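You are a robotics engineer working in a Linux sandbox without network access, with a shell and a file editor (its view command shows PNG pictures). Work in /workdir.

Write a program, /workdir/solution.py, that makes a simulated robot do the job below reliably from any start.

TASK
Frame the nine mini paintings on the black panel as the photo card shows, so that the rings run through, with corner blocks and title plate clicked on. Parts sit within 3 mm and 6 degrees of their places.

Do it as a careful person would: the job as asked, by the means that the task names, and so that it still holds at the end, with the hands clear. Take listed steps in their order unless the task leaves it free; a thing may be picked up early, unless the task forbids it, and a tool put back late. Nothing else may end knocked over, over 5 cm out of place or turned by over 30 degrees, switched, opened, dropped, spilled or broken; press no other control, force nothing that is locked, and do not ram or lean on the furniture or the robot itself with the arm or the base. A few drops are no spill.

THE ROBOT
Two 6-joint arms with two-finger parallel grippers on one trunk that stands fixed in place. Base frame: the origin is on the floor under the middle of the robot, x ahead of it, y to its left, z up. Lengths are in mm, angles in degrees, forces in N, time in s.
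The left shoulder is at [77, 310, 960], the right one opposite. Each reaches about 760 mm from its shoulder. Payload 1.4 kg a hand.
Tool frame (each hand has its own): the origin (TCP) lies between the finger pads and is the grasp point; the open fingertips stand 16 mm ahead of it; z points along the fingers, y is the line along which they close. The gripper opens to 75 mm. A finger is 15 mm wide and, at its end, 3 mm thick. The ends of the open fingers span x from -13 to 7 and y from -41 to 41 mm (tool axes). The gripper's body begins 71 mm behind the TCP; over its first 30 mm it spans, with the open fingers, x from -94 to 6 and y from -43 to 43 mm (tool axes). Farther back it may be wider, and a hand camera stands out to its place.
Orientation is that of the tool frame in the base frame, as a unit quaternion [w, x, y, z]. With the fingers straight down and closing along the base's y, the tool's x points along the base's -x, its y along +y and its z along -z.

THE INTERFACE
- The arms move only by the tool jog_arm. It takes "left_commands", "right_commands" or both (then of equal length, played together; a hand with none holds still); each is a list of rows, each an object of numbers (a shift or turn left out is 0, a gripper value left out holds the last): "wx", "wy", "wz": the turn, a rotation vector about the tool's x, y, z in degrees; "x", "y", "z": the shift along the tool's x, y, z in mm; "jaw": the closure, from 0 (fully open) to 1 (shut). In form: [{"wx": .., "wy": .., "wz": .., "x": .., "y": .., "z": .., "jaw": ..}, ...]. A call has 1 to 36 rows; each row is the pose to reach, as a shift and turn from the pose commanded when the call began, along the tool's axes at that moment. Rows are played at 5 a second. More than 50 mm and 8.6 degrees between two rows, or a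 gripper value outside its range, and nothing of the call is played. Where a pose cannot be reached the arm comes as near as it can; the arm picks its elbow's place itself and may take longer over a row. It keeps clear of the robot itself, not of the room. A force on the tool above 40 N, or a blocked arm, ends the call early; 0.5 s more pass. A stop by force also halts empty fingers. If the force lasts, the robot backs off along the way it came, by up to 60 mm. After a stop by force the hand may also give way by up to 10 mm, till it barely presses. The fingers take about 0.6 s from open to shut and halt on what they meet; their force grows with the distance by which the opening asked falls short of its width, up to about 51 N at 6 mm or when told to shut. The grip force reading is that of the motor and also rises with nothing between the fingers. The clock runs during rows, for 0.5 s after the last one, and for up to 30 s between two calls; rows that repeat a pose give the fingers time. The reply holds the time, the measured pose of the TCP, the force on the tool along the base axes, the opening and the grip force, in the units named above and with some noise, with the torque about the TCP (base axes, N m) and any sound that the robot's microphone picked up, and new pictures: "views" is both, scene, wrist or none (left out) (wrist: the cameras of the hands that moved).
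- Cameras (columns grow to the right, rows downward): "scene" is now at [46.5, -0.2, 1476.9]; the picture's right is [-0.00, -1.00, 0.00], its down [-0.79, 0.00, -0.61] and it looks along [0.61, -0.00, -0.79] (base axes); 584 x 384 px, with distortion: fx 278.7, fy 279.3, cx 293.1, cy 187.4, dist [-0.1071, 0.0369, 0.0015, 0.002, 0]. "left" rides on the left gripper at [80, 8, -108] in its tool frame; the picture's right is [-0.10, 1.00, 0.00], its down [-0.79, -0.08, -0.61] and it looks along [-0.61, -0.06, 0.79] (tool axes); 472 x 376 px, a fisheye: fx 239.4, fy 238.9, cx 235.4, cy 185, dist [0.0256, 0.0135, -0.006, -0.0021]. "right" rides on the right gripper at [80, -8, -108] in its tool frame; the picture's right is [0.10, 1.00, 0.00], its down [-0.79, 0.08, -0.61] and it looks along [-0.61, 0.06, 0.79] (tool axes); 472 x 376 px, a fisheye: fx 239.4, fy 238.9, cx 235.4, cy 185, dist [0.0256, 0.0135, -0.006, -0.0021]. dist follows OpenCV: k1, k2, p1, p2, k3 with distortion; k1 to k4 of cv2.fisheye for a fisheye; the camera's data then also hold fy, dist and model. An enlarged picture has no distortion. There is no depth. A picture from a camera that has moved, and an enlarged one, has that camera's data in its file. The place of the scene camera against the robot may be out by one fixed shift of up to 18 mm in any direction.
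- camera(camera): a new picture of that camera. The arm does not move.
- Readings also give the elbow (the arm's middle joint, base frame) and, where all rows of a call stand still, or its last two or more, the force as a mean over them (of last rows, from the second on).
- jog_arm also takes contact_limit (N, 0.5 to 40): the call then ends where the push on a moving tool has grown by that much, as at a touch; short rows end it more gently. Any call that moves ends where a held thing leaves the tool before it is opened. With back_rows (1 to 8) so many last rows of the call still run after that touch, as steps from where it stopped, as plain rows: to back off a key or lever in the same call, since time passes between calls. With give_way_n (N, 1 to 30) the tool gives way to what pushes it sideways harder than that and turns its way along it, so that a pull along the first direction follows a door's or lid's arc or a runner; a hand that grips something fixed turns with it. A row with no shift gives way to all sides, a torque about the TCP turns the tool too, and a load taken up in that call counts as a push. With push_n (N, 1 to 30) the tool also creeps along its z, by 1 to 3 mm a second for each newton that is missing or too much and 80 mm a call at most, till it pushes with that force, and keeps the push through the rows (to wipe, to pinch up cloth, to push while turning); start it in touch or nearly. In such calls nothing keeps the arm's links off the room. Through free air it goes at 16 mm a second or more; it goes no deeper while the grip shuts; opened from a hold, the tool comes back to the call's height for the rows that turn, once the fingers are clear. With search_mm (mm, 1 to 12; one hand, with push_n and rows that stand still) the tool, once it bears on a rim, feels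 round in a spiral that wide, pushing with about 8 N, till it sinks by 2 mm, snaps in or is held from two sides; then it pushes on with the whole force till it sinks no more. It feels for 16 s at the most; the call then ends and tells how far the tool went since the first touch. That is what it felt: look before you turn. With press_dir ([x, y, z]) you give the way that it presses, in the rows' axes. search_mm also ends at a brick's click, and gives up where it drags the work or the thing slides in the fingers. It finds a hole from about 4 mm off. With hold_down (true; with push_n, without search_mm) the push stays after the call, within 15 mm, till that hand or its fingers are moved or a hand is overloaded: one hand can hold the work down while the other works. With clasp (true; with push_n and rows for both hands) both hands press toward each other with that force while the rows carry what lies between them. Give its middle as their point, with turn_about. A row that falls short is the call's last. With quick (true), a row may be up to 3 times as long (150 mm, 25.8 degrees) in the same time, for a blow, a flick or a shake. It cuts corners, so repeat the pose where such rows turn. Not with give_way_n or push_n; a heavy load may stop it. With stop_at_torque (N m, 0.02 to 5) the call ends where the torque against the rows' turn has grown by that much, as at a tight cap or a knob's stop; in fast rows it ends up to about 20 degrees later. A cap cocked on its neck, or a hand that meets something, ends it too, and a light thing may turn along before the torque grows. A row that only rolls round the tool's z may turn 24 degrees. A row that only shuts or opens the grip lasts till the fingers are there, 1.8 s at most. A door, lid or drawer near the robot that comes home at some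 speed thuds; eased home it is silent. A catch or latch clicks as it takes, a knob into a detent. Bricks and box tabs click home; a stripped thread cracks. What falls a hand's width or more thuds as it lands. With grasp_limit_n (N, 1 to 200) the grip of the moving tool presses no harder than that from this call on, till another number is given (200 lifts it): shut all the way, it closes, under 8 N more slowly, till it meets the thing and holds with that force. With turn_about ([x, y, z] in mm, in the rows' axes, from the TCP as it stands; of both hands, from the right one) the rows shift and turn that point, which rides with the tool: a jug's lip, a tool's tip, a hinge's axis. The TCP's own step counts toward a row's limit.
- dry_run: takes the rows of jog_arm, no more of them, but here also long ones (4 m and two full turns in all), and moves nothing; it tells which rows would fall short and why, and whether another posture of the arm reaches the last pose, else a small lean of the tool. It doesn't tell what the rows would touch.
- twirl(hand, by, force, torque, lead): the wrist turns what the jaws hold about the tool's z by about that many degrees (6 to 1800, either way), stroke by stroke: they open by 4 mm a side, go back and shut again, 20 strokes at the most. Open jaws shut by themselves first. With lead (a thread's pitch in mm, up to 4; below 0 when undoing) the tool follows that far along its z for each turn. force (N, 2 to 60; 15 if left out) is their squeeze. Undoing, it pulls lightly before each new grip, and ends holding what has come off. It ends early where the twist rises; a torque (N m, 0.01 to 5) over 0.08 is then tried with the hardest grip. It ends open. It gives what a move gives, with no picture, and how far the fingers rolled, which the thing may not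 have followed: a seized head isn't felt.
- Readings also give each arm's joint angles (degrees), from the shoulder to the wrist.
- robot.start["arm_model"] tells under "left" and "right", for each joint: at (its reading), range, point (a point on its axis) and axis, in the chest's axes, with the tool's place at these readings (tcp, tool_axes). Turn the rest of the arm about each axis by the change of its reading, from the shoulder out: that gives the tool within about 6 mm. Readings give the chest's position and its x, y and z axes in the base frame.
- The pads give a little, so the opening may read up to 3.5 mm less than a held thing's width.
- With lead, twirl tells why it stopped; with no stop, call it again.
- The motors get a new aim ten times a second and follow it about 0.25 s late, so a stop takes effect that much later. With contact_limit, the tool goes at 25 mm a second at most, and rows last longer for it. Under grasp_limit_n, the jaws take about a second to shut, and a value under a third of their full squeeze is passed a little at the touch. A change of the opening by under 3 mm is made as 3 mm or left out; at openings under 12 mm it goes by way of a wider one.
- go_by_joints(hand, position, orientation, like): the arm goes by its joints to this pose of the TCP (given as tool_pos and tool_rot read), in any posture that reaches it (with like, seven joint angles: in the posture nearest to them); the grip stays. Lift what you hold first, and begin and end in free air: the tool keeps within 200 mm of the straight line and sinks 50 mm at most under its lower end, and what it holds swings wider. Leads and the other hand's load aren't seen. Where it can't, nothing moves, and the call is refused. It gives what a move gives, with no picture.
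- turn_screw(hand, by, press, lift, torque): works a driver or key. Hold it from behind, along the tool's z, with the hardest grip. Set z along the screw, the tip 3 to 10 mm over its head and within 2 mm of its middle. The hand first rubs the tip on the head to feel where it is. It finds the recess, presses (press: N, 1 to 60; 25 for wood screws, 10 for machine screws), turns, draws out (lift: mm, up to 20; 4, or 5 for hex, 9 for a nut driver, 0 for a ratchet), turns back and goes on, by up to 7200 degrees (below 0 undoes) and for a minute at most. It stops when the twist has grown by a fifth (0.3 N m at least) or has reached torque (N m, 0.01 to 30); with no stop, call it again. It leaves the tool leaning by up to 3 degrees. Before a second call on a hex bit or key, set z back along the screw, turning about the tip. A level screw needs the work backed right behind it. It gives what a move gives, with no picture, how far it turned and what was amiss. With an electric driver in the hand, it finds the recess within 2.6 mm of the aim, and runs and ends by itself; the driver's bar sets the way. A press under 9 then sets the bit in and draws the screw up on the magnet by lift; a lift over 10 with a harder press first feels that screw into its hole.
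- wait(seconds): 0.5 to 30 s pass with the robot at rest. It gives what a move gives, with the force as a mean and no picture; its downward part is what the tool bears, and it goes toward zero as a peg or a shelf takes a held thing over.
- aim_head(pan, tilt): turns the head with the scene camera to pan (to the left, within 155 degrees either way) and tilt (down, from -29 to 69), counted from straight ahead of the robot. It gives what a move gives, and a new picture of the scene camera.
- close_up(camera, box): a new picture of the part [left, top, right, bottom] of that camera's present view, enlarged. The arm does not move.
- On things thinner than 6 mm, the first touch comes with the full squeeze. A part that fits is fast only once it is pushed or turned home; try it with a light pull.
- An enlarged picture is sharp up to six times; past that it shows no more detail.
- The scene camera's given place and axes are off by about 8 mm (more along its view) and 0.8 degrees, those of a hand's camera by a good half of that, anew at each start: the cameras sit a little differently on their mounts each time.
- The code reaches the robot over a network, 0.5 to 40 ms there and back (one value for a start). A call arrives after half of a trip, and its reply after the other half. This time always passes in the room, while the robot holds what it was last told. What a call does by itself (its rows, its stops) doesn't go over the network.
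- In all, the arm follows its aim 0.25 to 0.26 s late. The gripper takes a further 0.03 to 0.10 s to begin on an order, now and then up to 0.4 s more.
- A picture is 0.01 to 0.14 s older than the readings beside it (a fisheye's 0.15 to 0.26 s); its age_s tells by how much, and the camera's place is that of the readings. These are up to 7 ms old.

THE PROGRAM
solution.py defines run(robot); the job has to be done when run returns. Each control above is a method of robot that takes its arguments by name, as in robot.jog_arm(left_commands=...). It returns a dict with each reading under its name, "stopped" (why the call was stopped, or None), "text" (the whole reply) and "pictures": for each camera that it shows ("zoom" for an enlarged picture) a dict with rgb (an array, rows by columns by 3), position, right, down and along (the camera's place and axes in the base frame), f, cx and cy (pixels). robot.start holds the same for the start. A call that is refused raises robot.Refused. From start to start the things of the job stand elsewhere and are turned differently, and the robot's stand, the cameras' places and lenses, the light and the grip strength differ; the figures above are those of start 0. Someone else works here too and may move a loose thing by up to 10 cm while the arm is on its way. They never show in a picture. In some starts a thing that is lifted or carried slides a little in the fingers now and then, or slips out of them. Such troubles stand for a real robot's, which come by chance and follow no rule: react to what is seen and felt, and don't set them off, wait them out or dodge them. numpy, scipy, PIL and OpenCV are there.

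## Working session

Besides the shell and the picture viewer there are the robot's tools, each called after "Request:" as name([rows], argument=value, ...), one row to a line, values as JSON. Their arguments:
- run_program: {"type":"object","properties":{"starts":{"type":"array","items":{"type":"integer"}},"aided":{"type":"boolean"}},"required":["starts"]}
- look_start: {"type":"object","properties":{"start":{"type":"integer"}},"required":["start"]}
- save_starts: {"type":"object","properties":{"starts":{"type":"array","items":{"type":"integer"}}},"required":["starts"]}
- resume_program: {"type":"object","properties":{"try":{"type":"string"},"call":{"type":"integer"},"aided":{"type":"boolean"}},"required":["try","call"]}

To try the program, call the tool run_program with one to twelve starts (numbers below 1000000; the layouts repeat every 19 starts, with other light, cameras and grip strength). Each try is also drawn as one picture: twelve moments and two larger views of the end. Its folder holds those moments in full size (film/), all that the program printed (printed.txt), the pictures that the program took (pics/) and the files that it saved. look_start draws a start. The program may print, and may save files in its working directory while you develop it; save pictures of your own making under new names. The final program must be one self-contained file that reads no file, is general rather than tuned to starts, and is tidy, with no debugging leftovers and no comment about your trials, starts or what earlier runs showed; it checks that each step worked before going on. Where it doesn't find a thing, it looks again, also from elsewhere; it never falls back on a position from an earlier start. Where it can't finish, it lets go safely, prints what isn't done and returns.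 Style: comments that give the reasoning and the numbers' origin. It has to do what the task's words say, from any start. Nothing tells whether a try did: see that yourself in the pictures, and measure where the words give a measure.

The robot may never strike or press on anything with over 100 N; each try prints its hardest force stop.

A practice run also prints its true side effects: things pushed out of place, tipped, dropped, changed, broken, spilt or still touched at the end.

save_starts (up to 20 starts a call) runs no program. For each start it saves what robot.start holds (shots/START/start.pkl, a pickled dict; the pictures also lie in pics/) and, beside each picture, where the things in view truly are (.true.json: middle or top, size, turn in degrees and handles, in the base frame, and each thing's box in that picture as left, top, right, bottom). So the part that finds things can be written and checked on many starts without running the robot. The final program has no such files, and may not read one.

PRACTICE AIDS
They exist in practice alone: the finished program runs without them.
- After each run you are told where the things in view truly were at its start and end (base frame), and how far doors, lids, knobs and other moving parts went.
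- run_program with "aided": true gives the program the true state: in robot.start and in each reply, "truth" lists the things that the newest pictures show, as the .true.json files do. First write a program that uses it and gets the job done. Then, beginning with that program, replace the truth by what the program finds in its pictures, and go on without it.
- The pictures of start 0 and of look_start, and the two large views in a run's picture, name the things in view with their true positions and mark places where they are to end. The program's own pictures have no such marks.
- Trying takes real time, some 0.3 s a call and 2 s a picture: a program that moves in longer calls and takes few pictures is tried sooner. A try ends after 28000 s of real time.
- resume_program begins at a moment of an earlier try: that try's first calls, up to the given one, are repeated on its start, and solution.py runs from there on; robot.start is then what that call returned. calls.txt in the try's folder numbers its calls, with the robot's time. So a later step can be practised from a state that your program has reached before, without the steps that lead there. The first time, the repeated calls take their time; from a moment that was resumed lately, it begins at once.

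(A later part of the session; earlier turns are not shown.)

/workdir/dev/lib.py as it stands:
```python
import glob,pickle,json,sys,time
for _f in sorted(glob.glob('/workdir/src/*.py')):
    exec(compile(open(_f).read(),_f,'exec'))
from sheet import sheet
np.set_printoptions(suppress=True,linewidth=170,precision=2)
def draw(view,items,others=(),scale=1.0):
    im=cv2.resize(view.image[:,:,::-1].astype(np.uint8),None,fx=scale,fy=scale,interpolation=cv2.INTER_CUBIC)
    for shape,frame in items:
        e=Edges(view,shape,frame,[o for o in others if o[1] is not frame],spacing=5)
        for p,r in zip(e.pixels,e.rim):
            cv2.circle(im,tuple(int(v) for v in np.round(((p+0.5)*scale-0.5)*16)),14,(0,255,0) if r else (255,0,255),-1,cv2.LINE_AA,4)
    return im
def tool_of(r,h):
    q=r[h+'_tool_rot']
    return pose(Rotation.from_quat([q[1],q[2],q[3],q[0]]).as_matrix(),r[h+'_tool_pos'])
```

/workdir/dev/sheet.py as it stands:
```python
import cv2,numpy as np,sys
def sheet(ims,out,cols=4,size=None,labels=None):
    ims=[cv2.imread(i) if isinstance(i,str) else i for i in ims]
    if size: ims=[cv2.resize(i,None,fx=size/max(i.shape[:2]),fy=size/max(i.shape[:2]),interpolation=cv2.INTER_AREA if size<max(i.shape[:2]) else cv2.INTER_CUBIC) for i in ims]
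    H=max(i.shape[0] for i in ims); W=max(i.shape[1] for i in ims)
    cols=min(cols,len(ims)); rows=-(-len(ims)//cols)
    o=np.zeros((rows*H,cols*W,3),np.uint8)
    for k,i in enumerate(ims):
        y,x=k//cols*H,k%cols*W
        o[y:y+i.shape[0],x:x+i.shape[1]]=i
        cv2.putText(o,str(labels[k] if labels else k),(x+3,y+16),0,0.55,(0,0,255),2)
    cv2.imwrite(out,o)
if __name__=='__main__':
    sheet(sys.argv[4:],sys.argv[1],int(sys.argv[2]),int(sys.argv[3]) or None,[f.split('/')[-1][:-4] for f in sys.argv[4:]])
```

```bash
cd /workdir && cat dev/ts.sh dev/tr.sh dev/a3.py; cat dev/dbg.py; W=170 dev/tr.sh 016_start47 1 330 | tail -90
```

```text
#!/bin/sh
/workdir/dev/tr.sh "$@" | grep -v "^ *[0-9]* [0-9]* \(loc\|load\|lower\|shut\|seat\|home\|mount\) " | grep -v "SITS.*True\|: touch\|heard: snap\|PRESS.*True" | awk '{k=$3 $4 $5 $6 $7; if (k!=p || $3!="!") print; p=k}'
#!/bin/sh
# short trace: tr.sh RUN [lo hi]
awk -v lo=${2:-0} -v hi=${3:-99999} '$1>=lo && $1<=hi' /workdir/runs/$1/trace.txt | sed -e 's/; the commanded pose[^]]*//' -e 's/the force on the tool changed by as much as was asked/touch/' -e 's/out of reach, approached as far as the arm can/REACH/' -e 's/ real [0-9]*$//' -e 's/  */ /g' | cut -c1-${W:-170}
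from lib import *
L=pickle.load(open('../runs/%s/log.pkl'%sys.argv[1],'rb'))['log']; h=sys.argv[2]
for i in range(int(sys.argv[3]),int(sys.argv[4])+1):
    e=L[i-1]; r=e['reply']
    if e['name']=='jog_arm' and h+'_commands' in e['args']:
        T=tool_of(r,h); print(i,len(e['args'][h+'_commands']),{k:v for k,v in e['args'].items() if 'commands' not in k and k!='press_dir'},T[:3,3],'F',r[h+'_wrist_force'],'M',r[h+'_moment'],r[h+'_grip_width'],'stop' if r['stopped'] else '',r.get('heard') or '')
"""debug wrapper: traces and overlays; solution.py = exec of src + this"""
import os,traceback
np.set_printoptions(suppress=True,linewidth=250,precision=1)
_LOG=[]; _OUT=open('trace.txt','w'); _N=[0]; _T0=time.time()
STD=('clock','left_','right_','left j','right j','chest','head pan')
def _say(*a): print('%4d %5.0f'%(len(_LOG),_CLK[0]),*a,file=_OUT,flush=True)
_CLK=[0]
def _draw(view,items,others=()):
    im=np.ascontiguousarray(view.image[:,:,::-1].astype(np.uint8))
    for shape,frame in items:
        e=Edges(view,shape,frame,[o for o in others if o[1] is not frame],spacing=7)
        for p,r in zip(e.pixels,e.rim):
            cv2.circle(im,tuple(int(v) for v in np.round(p*16)),14,(0,255,0) if r else (255,0,255),-1,cv2.LINE_AA,4)
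    return im
class Rec:
    def __init__(s,robot): s._r=robot; s.start=robot.start; s.Refused=robot.Refused
    def __getattr__(s,n):
        def f(**k):
            r=getattr(s._r,n)(**k); _CLK[0]=r.get('clock',_CLK[0])
            _LOG.append(dict(name=n,args=k,reply={a:b for a,b in r.items() if a!='pictures'}))
            for p in r.get('pictures',{}).values(): p['call']=len(_LOG)
            if n in('jog_arm','wait'):
                ex=[l[:200] for l in r['text'].split('\n') if l and not l.startswith(STD)]
                if ex: _say('   !',ex)
            return r
        return f
_FITS=[]; _refine=refine
def refine(shape,frame,views,spread,others=(),*a,**k):
    f=_refine(shape,frame,views,spread,others,*a,**k); _FITS.append((f,shape,views[0],others)); return f
_vinit=View.__init__
def _vi(s,picture,*a,**k): _vinit(s,picture,*a,**k); s.picture=picture
View.__init__=_vi
_CASES=[]
def _wrap(cls,name,before=None,after=None):
    old=getattr(cls,name)
    def f(s,*a,**k):
        c=before(s,*a,**k) if before else None
        r=None
        try: r=old(s,*a,**k); return r
        finally:
            if after: after(s,c,r,*a,**k)
    setattr(cls,name,f)
def _best(tag,near=None):
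    if not _FITS: return ''
    f,shape,view,others=max(_FITS,key=lambda x:x[0].support) if near is None else min(_FITS,key=lambda x:sum(apart(x[0].pose,near)))
    os.makedirs('ov',exist_ok=True)
    cv2.imwrite('ov/%04d_%s.jpg'%(view.picture.get('call',0),tag),_draw(view,[(shape,f.pose)],others))
    _CASES.append(dict(tag=tag,call=view.picture.get('call',0),pic={k:(cv2.imencode('.png',v)[1] if k=='rgb' else v) for k,v in view.picture.items()},camera=view.camera,pose=f.pose,support=f.support,screens=view.screens if False else None,opening=_LOG and {h:[e for e in _LOG if 'left_grip_width' in e['reply']][-1]['reply'][h+'_grip_width'] for h in('left','right')}))
    return 's%.2f n%d/%d'%(f.support,f.count,len(_FITS))
def _clr(*a,**k): _FITS.clear()
def _tag(shape): return next((k.name[:4] for k in KINDS if k.shape is shape),'panel')
def _b_loc(s,view,shape,frames,*a): _FITS.clear(); return None,s.arm.tool(),frames[0][0]
_SEEN=[]
def _a_loc(s,c,r,view,shape,frames,*a):
    if r is not None: _SEEN.append(dict(call=len(_LOG),arm=s.arm.name,tag=_tag(shape),reading=s.arm.reading,tool=s.arm.tool(),before=c[1],thing=r,mount=s.arm.mount,load=bool(s.arm.load)))
    _say('  loc',_tag(shape),_best(_tag(shape)),'NONE' if r is None else 'arm %s thing %s'%(twist_between(c[1],s.arm.tool()),twist_between(c[2],r)))
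_wrap(Hand,'locate',_b_loc,_a_loc)
def _b_ld(s,p,**k): _FITS.clear(); return s.arm.hold
_wrap(Hand,'find_load',_b_ld,lambda s,c,r,p,**k:_say('  load',_best('hold'+_tag(s.arm.load.shape),s.arm.hold),twist_between(c,s.arm.hold),'w',s.arm.opening))
_wrap(Hand,'look_at_seat',None,lambda s,c,r,g:r is not None and _say('   seat',twist_between(np.eye(4),inverse(s.bench.panel@g)@s.arm.tool()@s.arm.hold),'zmax %.1f'%r[:,2].max()))
def _a_sits(s,c,r,p):
    _FITS[:]=[f for f in _FITS if f[1] is p.shape]
    _say('  SITS',p,r,_best('insp'+_tag(p.shape)),*['%.2f%s'%(f[0].support,twist_between(p.pose,f[0].pose)) for f in _FITS[:3]])
_wrap(Hand,'sits',None,_a_sits)
_wrap(Hand,'press',None,lambda s,c,r,p:_say('  PRESS',p,p.clicked))
_wrap(Hand,'slide_panel',lambda s,st,*a:_say('SLIDE',s.arm.name,s.bench.panel[:3,3],'to',st[:3,3]))
_wrap(Job,'revisit',lambda s,p:_say('REVISIT',p,p.seat))
_wrap(Bench,'identify',None,lambda s,c,r,v,p:r or _say('  identify changed',p))
_wrap(Bench,'holes_show',None,lambda s,c,r,v,p,f:r and r>-.25 and _say('  holes %.2f'%r))
_HOME=[]
def _a_home(s,c,r,sv,p,fit):
    _HOME.append('%s%d:%.2f/%.1f/%.1f%s'%(p.kind.name[:2],p.seat,s.score(sv,p.kind,fit),*apart(fit.pose,p.pose),'' if r else '!!'))
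_wrap(Bench,'seems_home',None,_a_home)
_wrap(Bench,'review',None,lambda s,c,r,sv:(_HOME and _say('  home',*_HOME),_HOME.clear()))
_tinit=Trouble.__init__
def _ti(s,*a): _tinit(s,*a); _say('TROUBLE',*a)
Trouble.__init__=_ti
_wrap(Hand,'lower',None,lambda s,c,r,*a,**k:_say('  lower short',r if r is None else round(r,1),'F',s.arm.force))
_wrap(Hand,'shut',None,lambda s,c,r,w,q:_say('  shut',w,s.arm.opening))
_wrap(Arm,'find_fingers',_clr,lambda s,c,r:_say('mount',s.name,_best('mount'),twist_between(s.mount,inverse(r.pose)@s.mount)))
def _b_step(s,st): _say('STEP',st.part,st.part.pose[:3,3],st.arm.name,'cost %.1f lean %d seat'%(st.cost,st.grasp.lean),st.seat,st.push or st.goal[:3,3],'real %.0f'%(time.time()-_T0))
_wrap(Job,'carry_out',_b_step)
def _a_sv(s,c,r,survey):
    os.makedirs('ov',exist_ok=True); th=s.things(); cv2.imwrite('ov/%04d_survey.jpg'%len(_LOG),_draw(survey.view,th,th)[0:600,60:1620])
    _say('survey',len(s.parts),'panel',s.panel[:3,3],round(heading(s.panel[:3,0]),1),'edge',s.edge[:3,3])
_wrap(Bench,'find_parts',None,_a_sv)
_run=run
def run(robot):
    try: _run(Rec(robot))
    except Exception: _say(traceback.format_exc()); raise
    finally:
        pickle.dump(dict(log=_LOG,cases=_CASES,seen=_SEEN),open('log.pkl','wb')); _say('END real %.0f'%(time.time()-_T0))
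 198 239 load s0.87 n169/1 [-0.6 0.1 -0.4 0.1 0.1 -0.1] w 49.5
 201 243 load s0.85 n98/2 [ 0. -0. 0. -0. 0. -0.] w 49.5
 201 243 loc panel s0.74 n710/1 arm [ 0.3 -0. -1.4 0.5 0.1 0. ] thing [-0. 0. 0. -0. 0. -0.]
 201 243 seat [ 0.1 0.2 35.8 0.1 0.7 0. ] zmax 36.0
 204 245 load s0.87 n86/2 [ 0. -0. 0. 0. 0. -0.] w 49.5
 204 245 loc panel s0.69 n703/1 arm [ 0.5 -1.4 -0.2 0.1 -0.2 -0.1] thing [-0.2 0.4 0. -0. 0. 0. ]
 204 245 seat [ 1.2 0.7 13.5 0.2 0.3 -0. ] zmax 13.7
 207 248 load s0.88 n86/2 [ 0. -0. 0. 0. 0. -0.] w 49.5
 207 248 loc panel s0.69 n702/1 arm [ 0.3 -0.5 -0. -0. 0.1 -0. ] thing [-0.2 0.3 0. -0. -0. -0. ]
 207 248 seat [ 0.5 1. 11.9 0.2 0. 0. ] zmax 12.0
 210 249 load s0.86 n86/2 [ 0. -0. 0. 0. -0. -0.] w 49.5
 210 249 loc panel s0.70 n706/1 arm [-0.1 0.1 -0.3 0. 0. -0. ] thing [ 0.1 -0. 0. 0. 0. 0. ]
 210 249 seat [-0.3 0.6 11.9 0.2 0. 0. ] zmax 12.0
 211 251 lower short 1.8 F [0.3 0.4 5.3]
 213 252 load s0.91 n79/2 [ 0. -0. 0. -0. -0. -0.] w 49.5
 213 252 loc panel s0.71 n691/1 arm [ 0.3 -0.2 0.5 0.1 -0. 0. ] thing [-0.1 0.1 -0. -0. -0. -0. ]
 213 252 seat [ 0.1 -0.7 1.4 0. -0. 0. ] zmax 1.4
 217 256 loc panel s0.73 n681/1 arm [-0.5 0.2 -1.1 0. 0.1 -0. ] thing [ 0.2 -0.1 0. 0. 0. 0. ]
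 217 256 SITS painting 7 True s0.95 n106/3 0.95[-0.3 -0.3 1.7 0.9 -0.6 -0.3] 0.95[-0.3 -0.3 1.7 0.9 -0.5 -0.3] 0.46[-0.4 2. 2. -1.6 -0.5 -0.3]
 217 256 SLIDE right [ 587.2 -172.9 747.9] to [ 447.1 -171.7 747.9]
 220 264 loc panel s0.76 n1109/1 arm [ 0.3 2.6 0.1 -0.5 -0.4 0.2] thing [-0. -0.4 -0. 0. 0. -0. ]
 223 266 loc panel s0.73 n968/1 arm [ 0.3 0.4 0.1 -0.2 -0.2 0.1] thing [-0.1 -0.1 -0. 0. 0. -0. ]
 224 268 lower short 0.0 F [ 0.4 -0.3 2.4]
 225 269 shut 41.4 42.0
 246 292 survey 17 panel [ 449.8 -174.7 747.9] -87.8 edge [ 305.1 -171.5 736.3]
 246 292 home pa6:0.81/0.5/0.1 co3:0.73/0.7/0.2 ra2:0.69/0.3/0.0 ra3:0.80/0.8/0.1
 246 292 STEP painting 2 [342.9 64.8 742.7] right cost 1.5 lean -5 seat 1 [ 0. 64. 7.5]
 249 299 loc pain s0.87 n168/4 arm [ 0.5 -0.1 -0.9 -0. -0. -0. ] thing [-0.9 0.3 1.9 -0.8 2.2 0.2]
 252 301 loc pain s0.86 n176/4 arm [-0. 0. 0.1 0. -0. 0. ] thing [-0.2 -0. 2.1 0.3 2.4 -0.2]
 253 303 lower short 0.5 F [-0.1 -0.1 0.8]
 254 306 shut 50 49.8
 257 308 load s0.84 n169/6 [-0.8 0.1 -1.8 -0. -0.3 0. ] w 49.8
 260 313 load s0.91 n102/2 [ 0.1 -0. -0.4 -0.1 -1.3 0.1] w 49.8
 260 313 loc panel s0.72 n689/1 arm [-0. 0.3 0.3 -0.5 -0.8 -0. ] thing [ 0. -0.1 -0. 0. 0. -0. ]
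 260 313 seat [ 0.7 0.2 29.3 0.9 -1.9 0.1] zmax 30.1
 263 315 load s0.95 n95/2 [-0.1 0. 0. -0. -1.4 -0. ] w 49.8
 263 315 loc panel s0.74 n660/1 arm [ 0.1 0.9 0.1 -0.1 -0.2 0. ] thing [-0. -0.3 -0. 0. 0. -0. ]
 263 315 seat [-0.1 0.7 12.2 0.1 -1.5 -0. ] zmax 12.7
 264 317 lower short 1.6 F [-1.4 0.1 2.5]
 266 318 load s0.95 n87/2 [ 0. 0. 0. 0. -0. -0.] w 49.8
 266 318 loc panel s0.74 n670/1 arm [ 0.1 -0.1 0.7 -0. -0.2 0.1] thing [-0.1 0. -0. 0. 0. -0. ]
 266 318 seat [ 0.2 -0.3 1.4 0.1 -0.3 -0.2] zmax 1.6
 270 321 loc panel s0.74 n695/1 arm [-0.2 -0.1 -0.7 -0.2 -0. -0.1] thing [0.1 0. 0. 0. 0. 0. ]
 270 321 SITS painting 2 True s0.96 n116/3 0.96[-0.2 -0.3 1.4 -0.9 -0.4 -0.2] 0.96[-0.2 -0.3 1.4 -0.9 -0.4 -0.2] 0.46[ 1.1 0.7 12.2 -3. -0.3 0. ]
 270 321 STEP painting 5 [525.1 3.1 741. ] right cost 2.9 lean 10 seat 4 [0. 0. 7.5]
 273 326 loc pain s0.84 n165/4 arm [-0.1 -0.3 -0.9 -0.1 0. -0. ] thing [ 0.3 0.8 1.4 1.4 -1. 0.1]
 276 328 loc pain s0.82 n169/4 arm [ 0.1 -0. 0. -0. -0. -0. ] thing [-0.4 0.2 1.2 0.2 -0. 0. ]
 277 330 lower short -0.4 F [0.8 0.3 0.4]
 278 332 shut 50 49.5
 281 335 load s0.78 n168/1 [ 0.2 0.2 -0.4 -0. 0.5 0.1] w 49.5
 284 340 load s0.84 n91/2 [ 0. -0. 0. 0. -0. -0.] w 49.5
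 284 340 loc panel s0.67 n1062/4 arm [ 0.5 -0.8 0.2 0.6 0.3 0.1] thing [-0.1 0.1 -0. -0. -0. -0. ]
 284 340 seat [ 0.9 0.5 36.3 -0.1 0.8 0.2] zmax 36.6
 287 342 load s0.95 n83/2 [ 0.2 -0.2 -0.1 0. -0.3 -0.1] w 49.5
 287 342 loc panel s0.65 n998/4 arm [ 0.5 -1.1 -0.1 0.1 0.1 -0.1] thing [-0.2 0.4 0. -0. -0. 0. ]
 287 342 seat [ 1.6 1.9 12.8 0.3 0.7 0.2] zmax 13.1
 290 345 load s0.93 n83/2 [-0. 0. -0. 0. -0. -0.] w 49.5
 290 345 loc panel s0.63 n1001/4 arm [ 0.1 -0. -0.1 0.1 -0. -0.1] thing [-0.1 0. 0. -0. -0. 0. ]
 290 345 seat [-0.3 0.2 11.2 0.3 0.1 -0.1] zmax 11.3
 291 346 lower short 1.7 F [-1.4 -0.7 5.2]
 293 347 load s0.95 n80/2 [-0. -0. -0. 0. 0. -0.] w 49.5
 293 347 loc panel s0.65 n967/4 arm [-0. -0. 0.4 0.1 0. 0. ] thing [ 0. 0. -0. -0. -0. -0.]
 293 347 seat [-0. 0.2 1.4 0.3 -0. -0.1] zmax 1.5
 297 352 loc panel s0.67 n1041/4 arm [ 0.1 -0.2 -0.6 0.1 0.2 -0. ] thing [-0. 0.1 0. -0. -0. 0. ]
 297 352 SITS painting 5 True s0.97 n97/3 0.97[ 0.3 0.1 1. 0.8 -0.1 -0.1] 0.97[ 0.3 0.1 1.1 0.8 -0.1 -0.1] 0.37[-1. 0.4 9.3 2. -0.4 0.3]
 297 352 STEP painting 4 [392.4 330.7 736.3] left cost 5.2 lean 25 seat 3 [-64. 0. 7.5]
 301 364 loc pain s0.82 n158/1 arm [-1.7 0.4 3.6 0.1 -0.4 0. ] thing [ 0.4 0.5 -0.1 -0. 0.1 0.1]
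 304 366 loc pain s0.81 n162/1 arm [-0.1 0.1 0.1 0. -0.1 0. ] thing [ 0. -0.2 -0. -0. 0. -0.1]
 305 367 lower short -0.4 F [ 0.4 -0.5 0.4]
 306 370 shut 50 49.5
 309 372 load s0.82 n168/1 [-0.1 -0. 0.1 -0.1 0.1 -0. ] w 49.5
 312 378 load s0.82 n82/2 [ 0. 0. 0. 0. -0. 0.] w 49.5
 312 378 loc panel s0.60 n736/4 arm [ 1.3 3.2 -3.9 0.2 0.1 -0.1] thing [-0.1 -0.3 0. 0. -0. 0. ]
 312 378 seat [-4.8 1.5 28.5 -0.3 0.4 -0. ] zmax 28.8
 315 380 load s0.84 n76/2 [ 0. -0. 0. 0. -0. 0.] w 49.5
 315 380 loc panel s0.63 n642/4 arm [ 1.3 1.1 -0.1 -0. -0.1 0.2] thing [-0.4 -0.4 0. 0. 0. -0. ]
 315 380 seat [-1. 3.1 13.4 0.4 -0.2 0.1] zmax 13.6
 318 382 load s0.83 n76/2 [ 0. -0. 0. 0. -0. 0.] w 49.5
 318 382 loc panel s0.62 n637/4 arm [ 0.2 0.2 -0.2 0.1 -0. 0. ] thing [-0.1 -0.1 0. -0. 0. 0. ]
 318 382 seat [-0.2 1.2 12.6 0.2 -0.1 0.1] zmax 12.7
 321 384 load s0.84 n76/2 [ 0. -0. 0. 0. -0. 0.] w 49.5
 321 384 loc panel s0.62 n631/4 arm [-0.4 -0.2 0. 0. -0.1 -0. ] thing [ 0.3 0.1 -0. -0. 0. 0. ]
 321 384 seat [-0.1 0.1 12.2 -0.1 -0.1 -0. ] zmax 12.3
 322 386 lower short 1.6 F [0.3 0.4 1.9]
 324 387 load s0.95 n72/2 [ 0.5 0.1 -0.8 -0. -0.2 0. ] w 49.5
 324 387 loc panel s0.63 n563/4 arm [ 0.5 0.1 0. -0. -0.1 0.1] thing [-0.2 -0.1 -0. 0. 0. -0. ]
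 324 387 seat [-0.6 0.4 1.2 -0. -0.3 0. ] zmax 1.3
 328 391 loc panel s0.56 n632/4 arm [-0.3 1.7 -0.5 0.2 -0.3 -0. ] thing [ 0.1 -0.6 0. -0. 0. 0. ]
 328 391 SITS painting 4 True s0.95 n85/3 0.95[ 0.1 1.8 1.6 -0.8 -0.3 -0.1] 0.63[ 0.1 1.2 1.7 0.9 -0.1 -0.1] 0.48[-0.7 0. 8.1 -0.2 0.3 -0.3]
 328 391 STEP painting 8 [498.1 267. 745.2] left cost 5.5 lean 30 seat 7 [ 0. -64. 7.5]
```

```bash
cd /workdir && W=170 dev/tr.sh 016_start47 135 190; cd dev; python3 a3.py 016_start47 right 150 182; python3 a3.py 016_start47 left 150 182; python3 sheet.py ../view/a.jpg 3 520 ../runs/016_start47/ov/01[5678]*{panel,titl}.jpg; ls ../runs/016_start47/ov/01[5678]*
```

```text
 137 167 loc titl s0.83 n281/4 arm [ 0.7 1. 2.5 0.1 -0.2 0. ] thing [-0.9 -2.4 -0.2 0. 0.1 -0.1]
 140 169 loc titl s0.79 n293/1 arm [ 0.4 0.4 0.2 0.1 -0.2 0. ] thing [-0.9 -1.4 -0. -0. 0.1 0.1]
 143 171 loc titl s0.80 n290/1 arm [ 0.1 0. 0.2 -0. -0.1 0. ] thing [-0.2 -0.2 -0.1 0. 0.1 -0.1]
 144 173 lower short 2.7 F [-3.5 3.1 4. ]
 145 175 shut 22 21.5
 148 177 load s0.74 n209/1 [-0.8 0.3 1.5 0. 0.5 -0. ] w 21.5
 152 187 load s0.73 n149/2 [ 0.2 -0.3 -0.5 0.1 1.3 -0.1] w 21.5
 152 187 loc panel s0.75 n425/4 arm [ 1.3 0.1 -0.4 0.1 -0. -0.1] thing [-0.2 -0. 0. -0. -0. 0. ]
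 152 187 seat [-0. 0.8 43.5 -0.2 -1. -0.2] zmax 44.0
 155 190 load s0.70 n129/7 [-0. -0. -0. 0. -0. -0.] w 21.5
 155 190 loc panel s0.75 n406/1 arm [ 0.4 0. 0.1 0.1 -0. 0.1] thing [-0.1 -0. -0. -0. 0. -0. ]
 155 190 seat [ 0.5 -1.2 10.2 -0.2 -0.5 0.3] zmax 10.4
 158 192 load s0.73 n128/2 [-0. -0. -0. 0. -0. -0.] w 21.5
 158 192 loc panel s0.75 n407/1 arm [ 0.1 -0.1 -0.1 0. -0. -0. ] thing [-0.1 0.1 0. -0. 0. 0. ]
 158 192 seat [ 0.4 -0.6 9.8 -0.2 -0.1 -0. ] zmax 9.8
 159 194 lower short 1.8 F [-1.6 0.7 2.6]
 161 194 load s0.72 n122/2 [-0. 0. -0. 0. -0. -0.] w 21.5
 161 194 loc panel s0.77 n378/1 arm [ 0.1 -0. 0.4 -0. -0. -0. ] thing [-0. 0. -0. 0. -0. 0.]
 161 194 seat [-0. 0.3 1.1 -0. -0.1 -0.1] zmax 1.2
 165 198 loc panel s0.78 n400/1 arm [ 0.1 -0.3 -0.5 0. 0.1 0. ] thing [-0. 0.1 0. -0. -0. -0. ]
 165 198 SITS title plate True s0.78 n178/3 0.78[ 0.5 0.1 -0.3 -0.3 -3.3 -0.3] 0.75[ 0.4 -0.2 0.9 -2. -0.9 -0.3] 0.73[ 0.4 -0.1 3.2 0.6 -0.4 -0.3]
 168 202 loc panel s0.68 n526/4 arm [ 0.3 -1.6 0.6 -0.5 0. 0.1] thing [-0. 0.2 -0. 0. -0. -0.1]
 177 212 loc panel s0.72 n391/1 arm [-1.7 -0.6 0.2 -0.3 0.2 0.1] thing [ 0.3 0.1 -0. 0. -0. -0. ]
 177 212 SITS title plate True s0.36 n168/3 0.36[-1.2 -0.4 -3.6 -0. -1. 0. ] 0.32[-1. -0.1 -2.8 -0.2 -1.1 0.1] 0.24[-0.5 0.4 -1.3 -0.8 -1.1 0.4]
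 177 212 PRESS title plate False
 177 212 REVISIT title plate 0
 180 220 loc panel s0.76 n555/1 arm [-1.4 0.8 -0. -0.4 -0.3 0.1] thing [ 0.3 -0.2 0. 0. 0. 0. ]
 180 220 TROUBLE the title plate is not on its seat
 180 220 SITS title plate None s0.22 n194/3 0.09[ 0.2 -0.1 2.3 -0.2 0.1 0.1] 0.09[ 0.3 -0.2 1.7 0.1 0.2 0.1] 0.22[ 1.5 0.1 6.3 -0. 1.1 0.1]
 187 223 survey 17 panel [ 587.4 -173.7 747.9] -87.2 edge [ 305.1 -171.5 736.3]
 187 223 home co3:0.87/0.7/0.2 ra2:0.85/0.2/0.1 ra3:0.66/0.6/0.1
 187 223 STEP painting 7 [ 354.9 -179.4 736.2] right cost 1.3 lean 5 seat 6 [-64. -64. 7.5]
 190 232 loc pain s0.89 n169/1 arm [-0.1 -1.3 1.5 -0.7 0.6 0. ] thing [-0.8 -0.3 -0. 0.1 -0.1 -0.4]
150 4 {} [ 435.4 -171.9  818.3] F [0.2, 0.6, -0.3] M [0.02, 0.02, -0.01] 21.5  
153 4 {} [ 433.3 -172.7  785. ] F [1.1, 0.2, 0.2] M [0.0, -0.02, 0.01] 21.5  
156 1 {} [ 433.5 -172.8  784.2] F [-1.5, -1.2, 0.0] M [-0.02, -0.01, 0.01] 21.5  
159 4 {'contact_limit': 8} [ 434.3 -172.3  775.2] F [-1.6, 0.7, 2.6] M [-0.05, -0.01, 0.03] 21.5  
162 3 {} [ 434.4 -172.1  775.1] F [-0.7, -1.1, 0.2] M [0.0, 0.0, -0.02] 28.5  
163 4 {} [ 434.4 -172.   794.9] F [-1.0, -0.3, -0.6] M [0.02, -0.04, 0.02] 28.5  
166 10 {} [ 436.8 -177.5  795.9] F [-1.2, -0.2, 0.2] M [-0.02, 0.02, -0.01] 0.0  
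169 1 {} [ 437.5 -176.3  786.3] F [0.3, 0.6, 4.8] M [-0.08, 0.0, -0.01] 0.0  
170 8 {'push_n': 26} [ 450.6 -173.6  767.5] F [-2.7, -0.3, 25.6] M [-0.02, -0.32, -0.2] 0.0  
171 1 {} [ 450.5 -173.5  771.9] F [2.8, 0.4, -0.4] M [0.0, -0.02, -0.06] 0.0  
172 1 {} [ 433.3 -176.7  786.5] F [0.5, -0.1, 3.3] M [-0.04, -0.07, -0.02] 0.0  
173 8 {'push_n': 30} [ 414.4 -179.2  754.9] F [-2.5, -0.5, 20.6] M [-0.03, 0.02, 0.04] 0.0  
174 1 {} [ 415.6 -179.   760.7] F [-2.3, 0.4, -0.2] M [0.02, -0.02, -0.04] 0.0  
175 4 {} [ 441.5 -175.1  810.5] F [1.8, 0.2, -0.8] M [0.0, 0.02, -0.02] 50.0  
178 29 {} [ 436.7 -168.9  809. ] F [-0.6, -0.2, 0.7] M [-0.01, 0.03, 0.05] 37.0  
181 15 {} [ 125.4 -562.2  964.2] F [-0.4, 0.3, -1.0] M [0.03, 0.01, -0.02] 37.0  
../runs/016_start47/ov/0152_holdtitl.jpg
../runs/016_start47/ov/0152_panel.jpg
../runs/016_start47/ov/0155_holdtitl.jpg
../runs/016_start47/ov/0155_panel.jpg
../runs/016_start47/ov/0158_holdtitl.jpg
../runs/016_start47/ov/0158_panel.jpg
../runs/016_start47/ov/0161_holdtitl.jpg
../runs/016_start47/ov/0161_panel.jpg
../runs/016_start47/ov/0165_insptitl.jpg
../runs/016_start47/ov/0165_panel.jpg
../runs/016_start47/ov/0168_panel.jpg
../runs/016_start47/ov/0177_insptitl.jpg
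../runs/016_start47/ov/0177_panel.jpg
../runs/016_start47/ov/0180_insptitl.jpg
../runs/016_start47/ov/0180_panel.jpg
../runs/016_start47/ov/0187_survey.jpg
```

```bash
cd /workdir/dev; python3 sheet.py ../view/a.jpg 3 560 ../runs/016_start47/ov/0161_holdtitl.jpg ../runs/016_start47/ov/0165_insptitl.jpg ../runs/016_start47/ov/0168_panel.jpg ../runs/016_start47/ov/0177_insptitl.jpg ../runs/016_start47/ov/0180_insptitl.jpg ../runs/016_start47/ov/0140_titl.jpg; cat lib.py | head -60; ls ../runs | tail -30
```

```text
import glob,pickle,json,sys,time
for _f in sorted(glob.glob('/workdir/src/*.py')):
    exec(compile(open(_f).read(),_f,'exec'))
from sheet import sheet
np.set_printoptions(suppress=True,linewidth=170,precision=2)
def draw(view,items,others=(),scale=1.0):
    im=cv2.resize(view.image[:,:,::-1].astype(np.uint8),None,fx=scale,fy=scale,interpolation=cv2.INTER_CUBIC)
    for shape,frame in items:
        e=Edges(view,shape,frame,[o for o in others if o[1] is not frame],spacing=5)
        for p,r in zip(e.pixels,e.rim):
            cv2.circle(im,tuple(int(v) for v in np.round(((p+0.5)*scale-0.5)*16)),14,(0,255,0) if r else (255,0,255),-1,cv2.LINE_AA,4)
    return im
def tool_of(r,h):
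    q=r[h+'_tool_rot']
    return pose(Rotation.from_quat([q[1],q[2],q[3],q[0]]).as_matrix(),r[h+'_tool_pos'])
007_start20
007_start21
007_start22
007_start23
007_start24
007_start25
007_start26
007_start27
007_start28
008_start29
008_start30
008_start31
008_start32
008_start33
008_start34
008_start35
008_start36
008_start37
009_start41
010_start41
011_start41
012_start41
013_start38
013_start40
014_start38
015_start40
016_start39
016_start47
016_start50
016_start52
```

View /workdir/view/a.jpg

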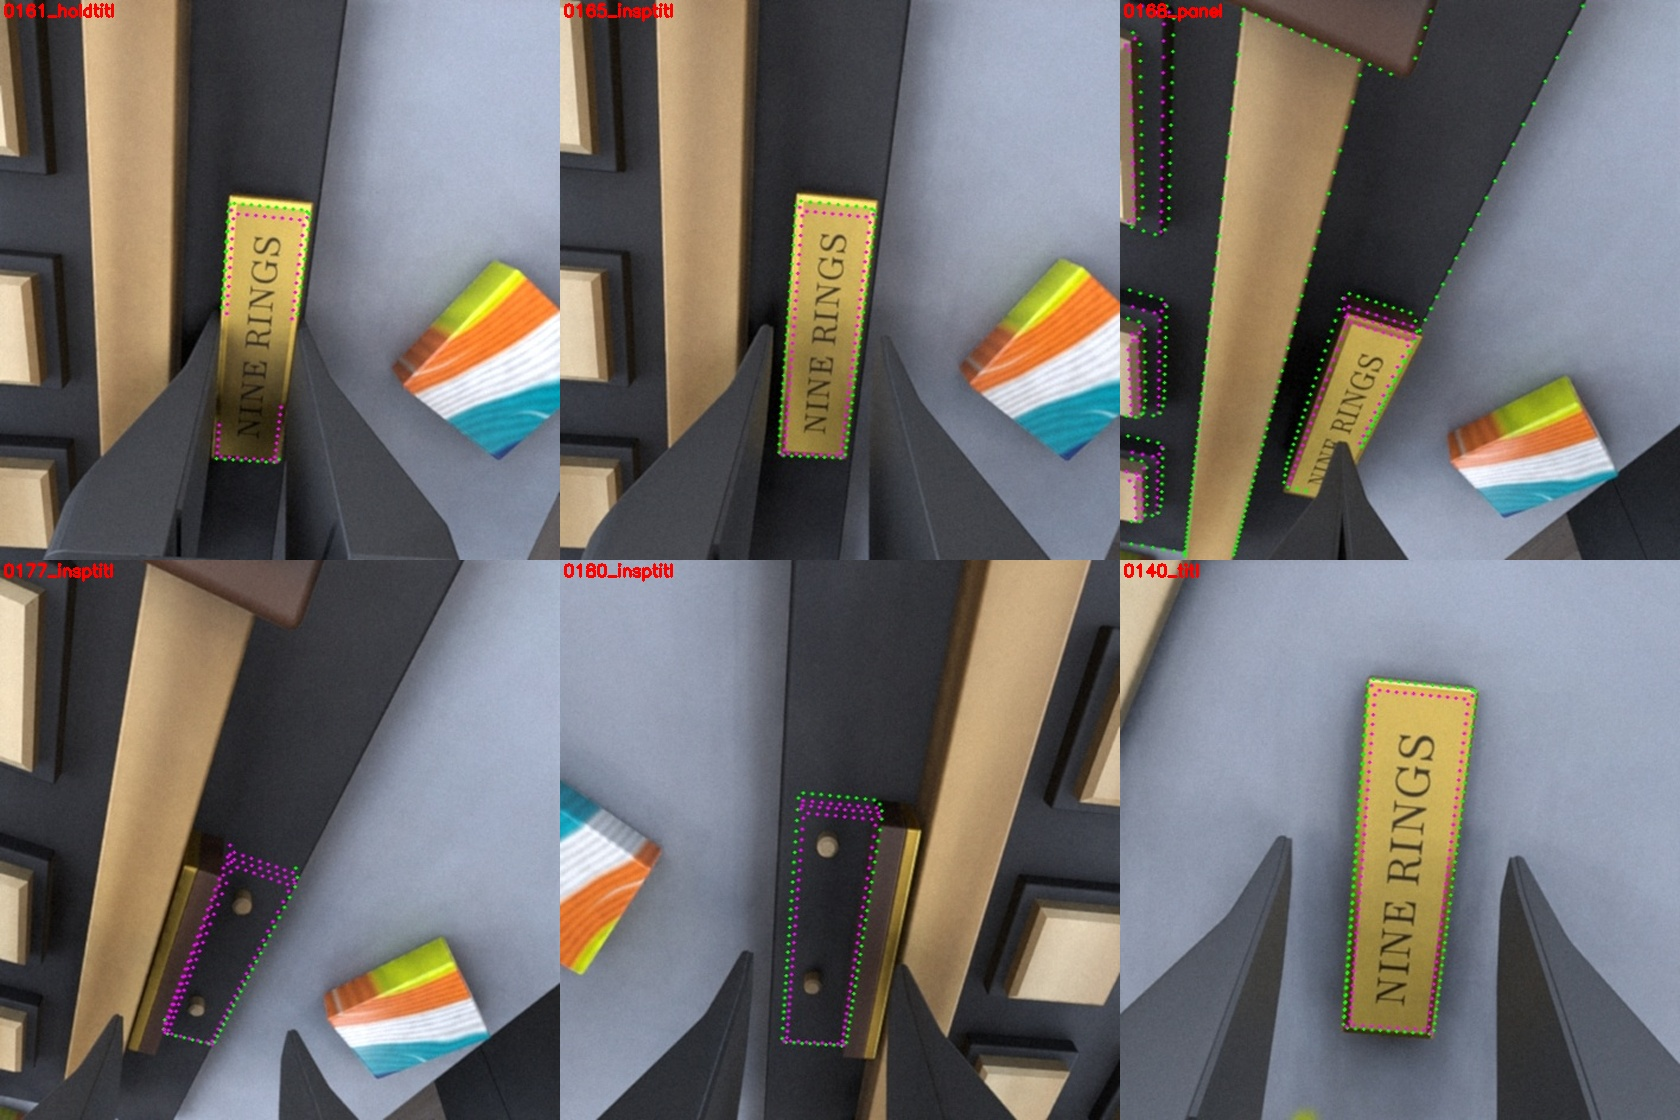

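```bash
cd /workdir; grep -h " mount " runs/013_start*/trace.txt runs/016_start*/trace.txt runs/009*/trace.txt | cut -c1-140; ls runs/016_start47/ov/*mount*; cd dev; python3 sheet.py ../view/a.jpg 2 800 ../runs/016_start47/ov/*mount*; grep -h "lower" ../runs/016_start47/trace.txt | awk '{printf "%s:%s ", $1,$5}'
```

```text
  14    16 mount left s0.91 n116/9 [ 0.4 -2.8 -1.1 -0.1  0.5  0.3]
  24    31 mount right s0.88 n119/9 [ 0.5 -1.4  7.   0.2  0.3 -0.2]
  14    16 mount left s0.94 n115/9 [-1.1 -5.7 -4.6  0.   0.5  0.1]
  24    31 mount right s0.86 n117/9 [-2.3  0.4  0.4  0.3  0.5 -0.2]
  14    15 mount left s0.85 n119/9 [ 1.   2.8  3.5 -0.2  0.2  0.2]
  24    30 mount right s0.87 n119/9 [-6.6  3.9  6.5 -0.2  0.3 -0.1]
  14    16 mount left s0.72 n116/9 [-1.7  5.3 -2.  -0.5  0.4  0. ]
  17    19 mount left s0.78 n115/9 [-1.6  5.2 -2.1 -0.5  0.3  0. ]
  20    22 mount left s0.87 n116/9 [-1.6  5.2 -1.7 -0.5  0.3  0.1]
  30    36 mount right s0.84 n118/9 [ 1.7  1.6 -1.7 -0.1  0.4 -0.3]
  14    15 mount left s0.90 n116/9 [-0.   1.1 -5.6 -0.   0.3  0. ]
  24    30 mount right s0.88 n117/9 [-0.5  4.  -4.3  0.   0.5 -0.2]
  14    15 mount left s0.88 n119/9 [-0.1 -0.1  7.7  0.3  0.3 -0.2]
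  24    30 mount right s0.87 n119/9 [-2.2 -1.6  7.1 -0.2  0.2  0.3]
  13    16 mount left s0.91 n119/3 [-1.7 -2.7  7.6  0.2  0.5 -0.2]
  20    28 mount right s0.53 n117/3 [-6.5  4.4  6.1 -0.2  0.   0.3]
runs/016_start47/ov/0014_mount.jpg
runs/016_start47/ov/0017_mount.jpg
runs/016_start47/ov/0020_mount.jpg
runs/016_start47/ov/0030_mount.jpg
43:0.7 55:10.5 65:1.9 78:0.3 89:1.4 105:1.8 122:0.4 144:2.7 159:1.8 194:0.5 211:1.8 224:0.0 253:0.5 264:1.6 277:-0.4 291:1.7 305:-0.4 322:1.6 335:0.3 349:1.4 362:-0.1 370:3.0 380:1.0 391:2.2 405:0.7 425:0.9 433:2.8 443:2.1 454:1.7 468:-0.6 477:5.6 487:-0.4 498:2.4 512:2.6 521:4.4 531:1.4 542:1.7 567:-0.4 591:19.1 628:0.1 639:0.7 652:0.4 672:0.9 694:0.1 713:-0.4 721:8.9 730:1.2 752:10.1 766:9.9 782:0.1 799:1.6 818:0.9 827:6.2 836:0.3 850:2.2 870:1.5 879:5.1 889:0.0 897:2.1 907:0.2 926:7.7 939:9.3 962:8.5 974:4.5 993:1.4 1010:0.9 
```

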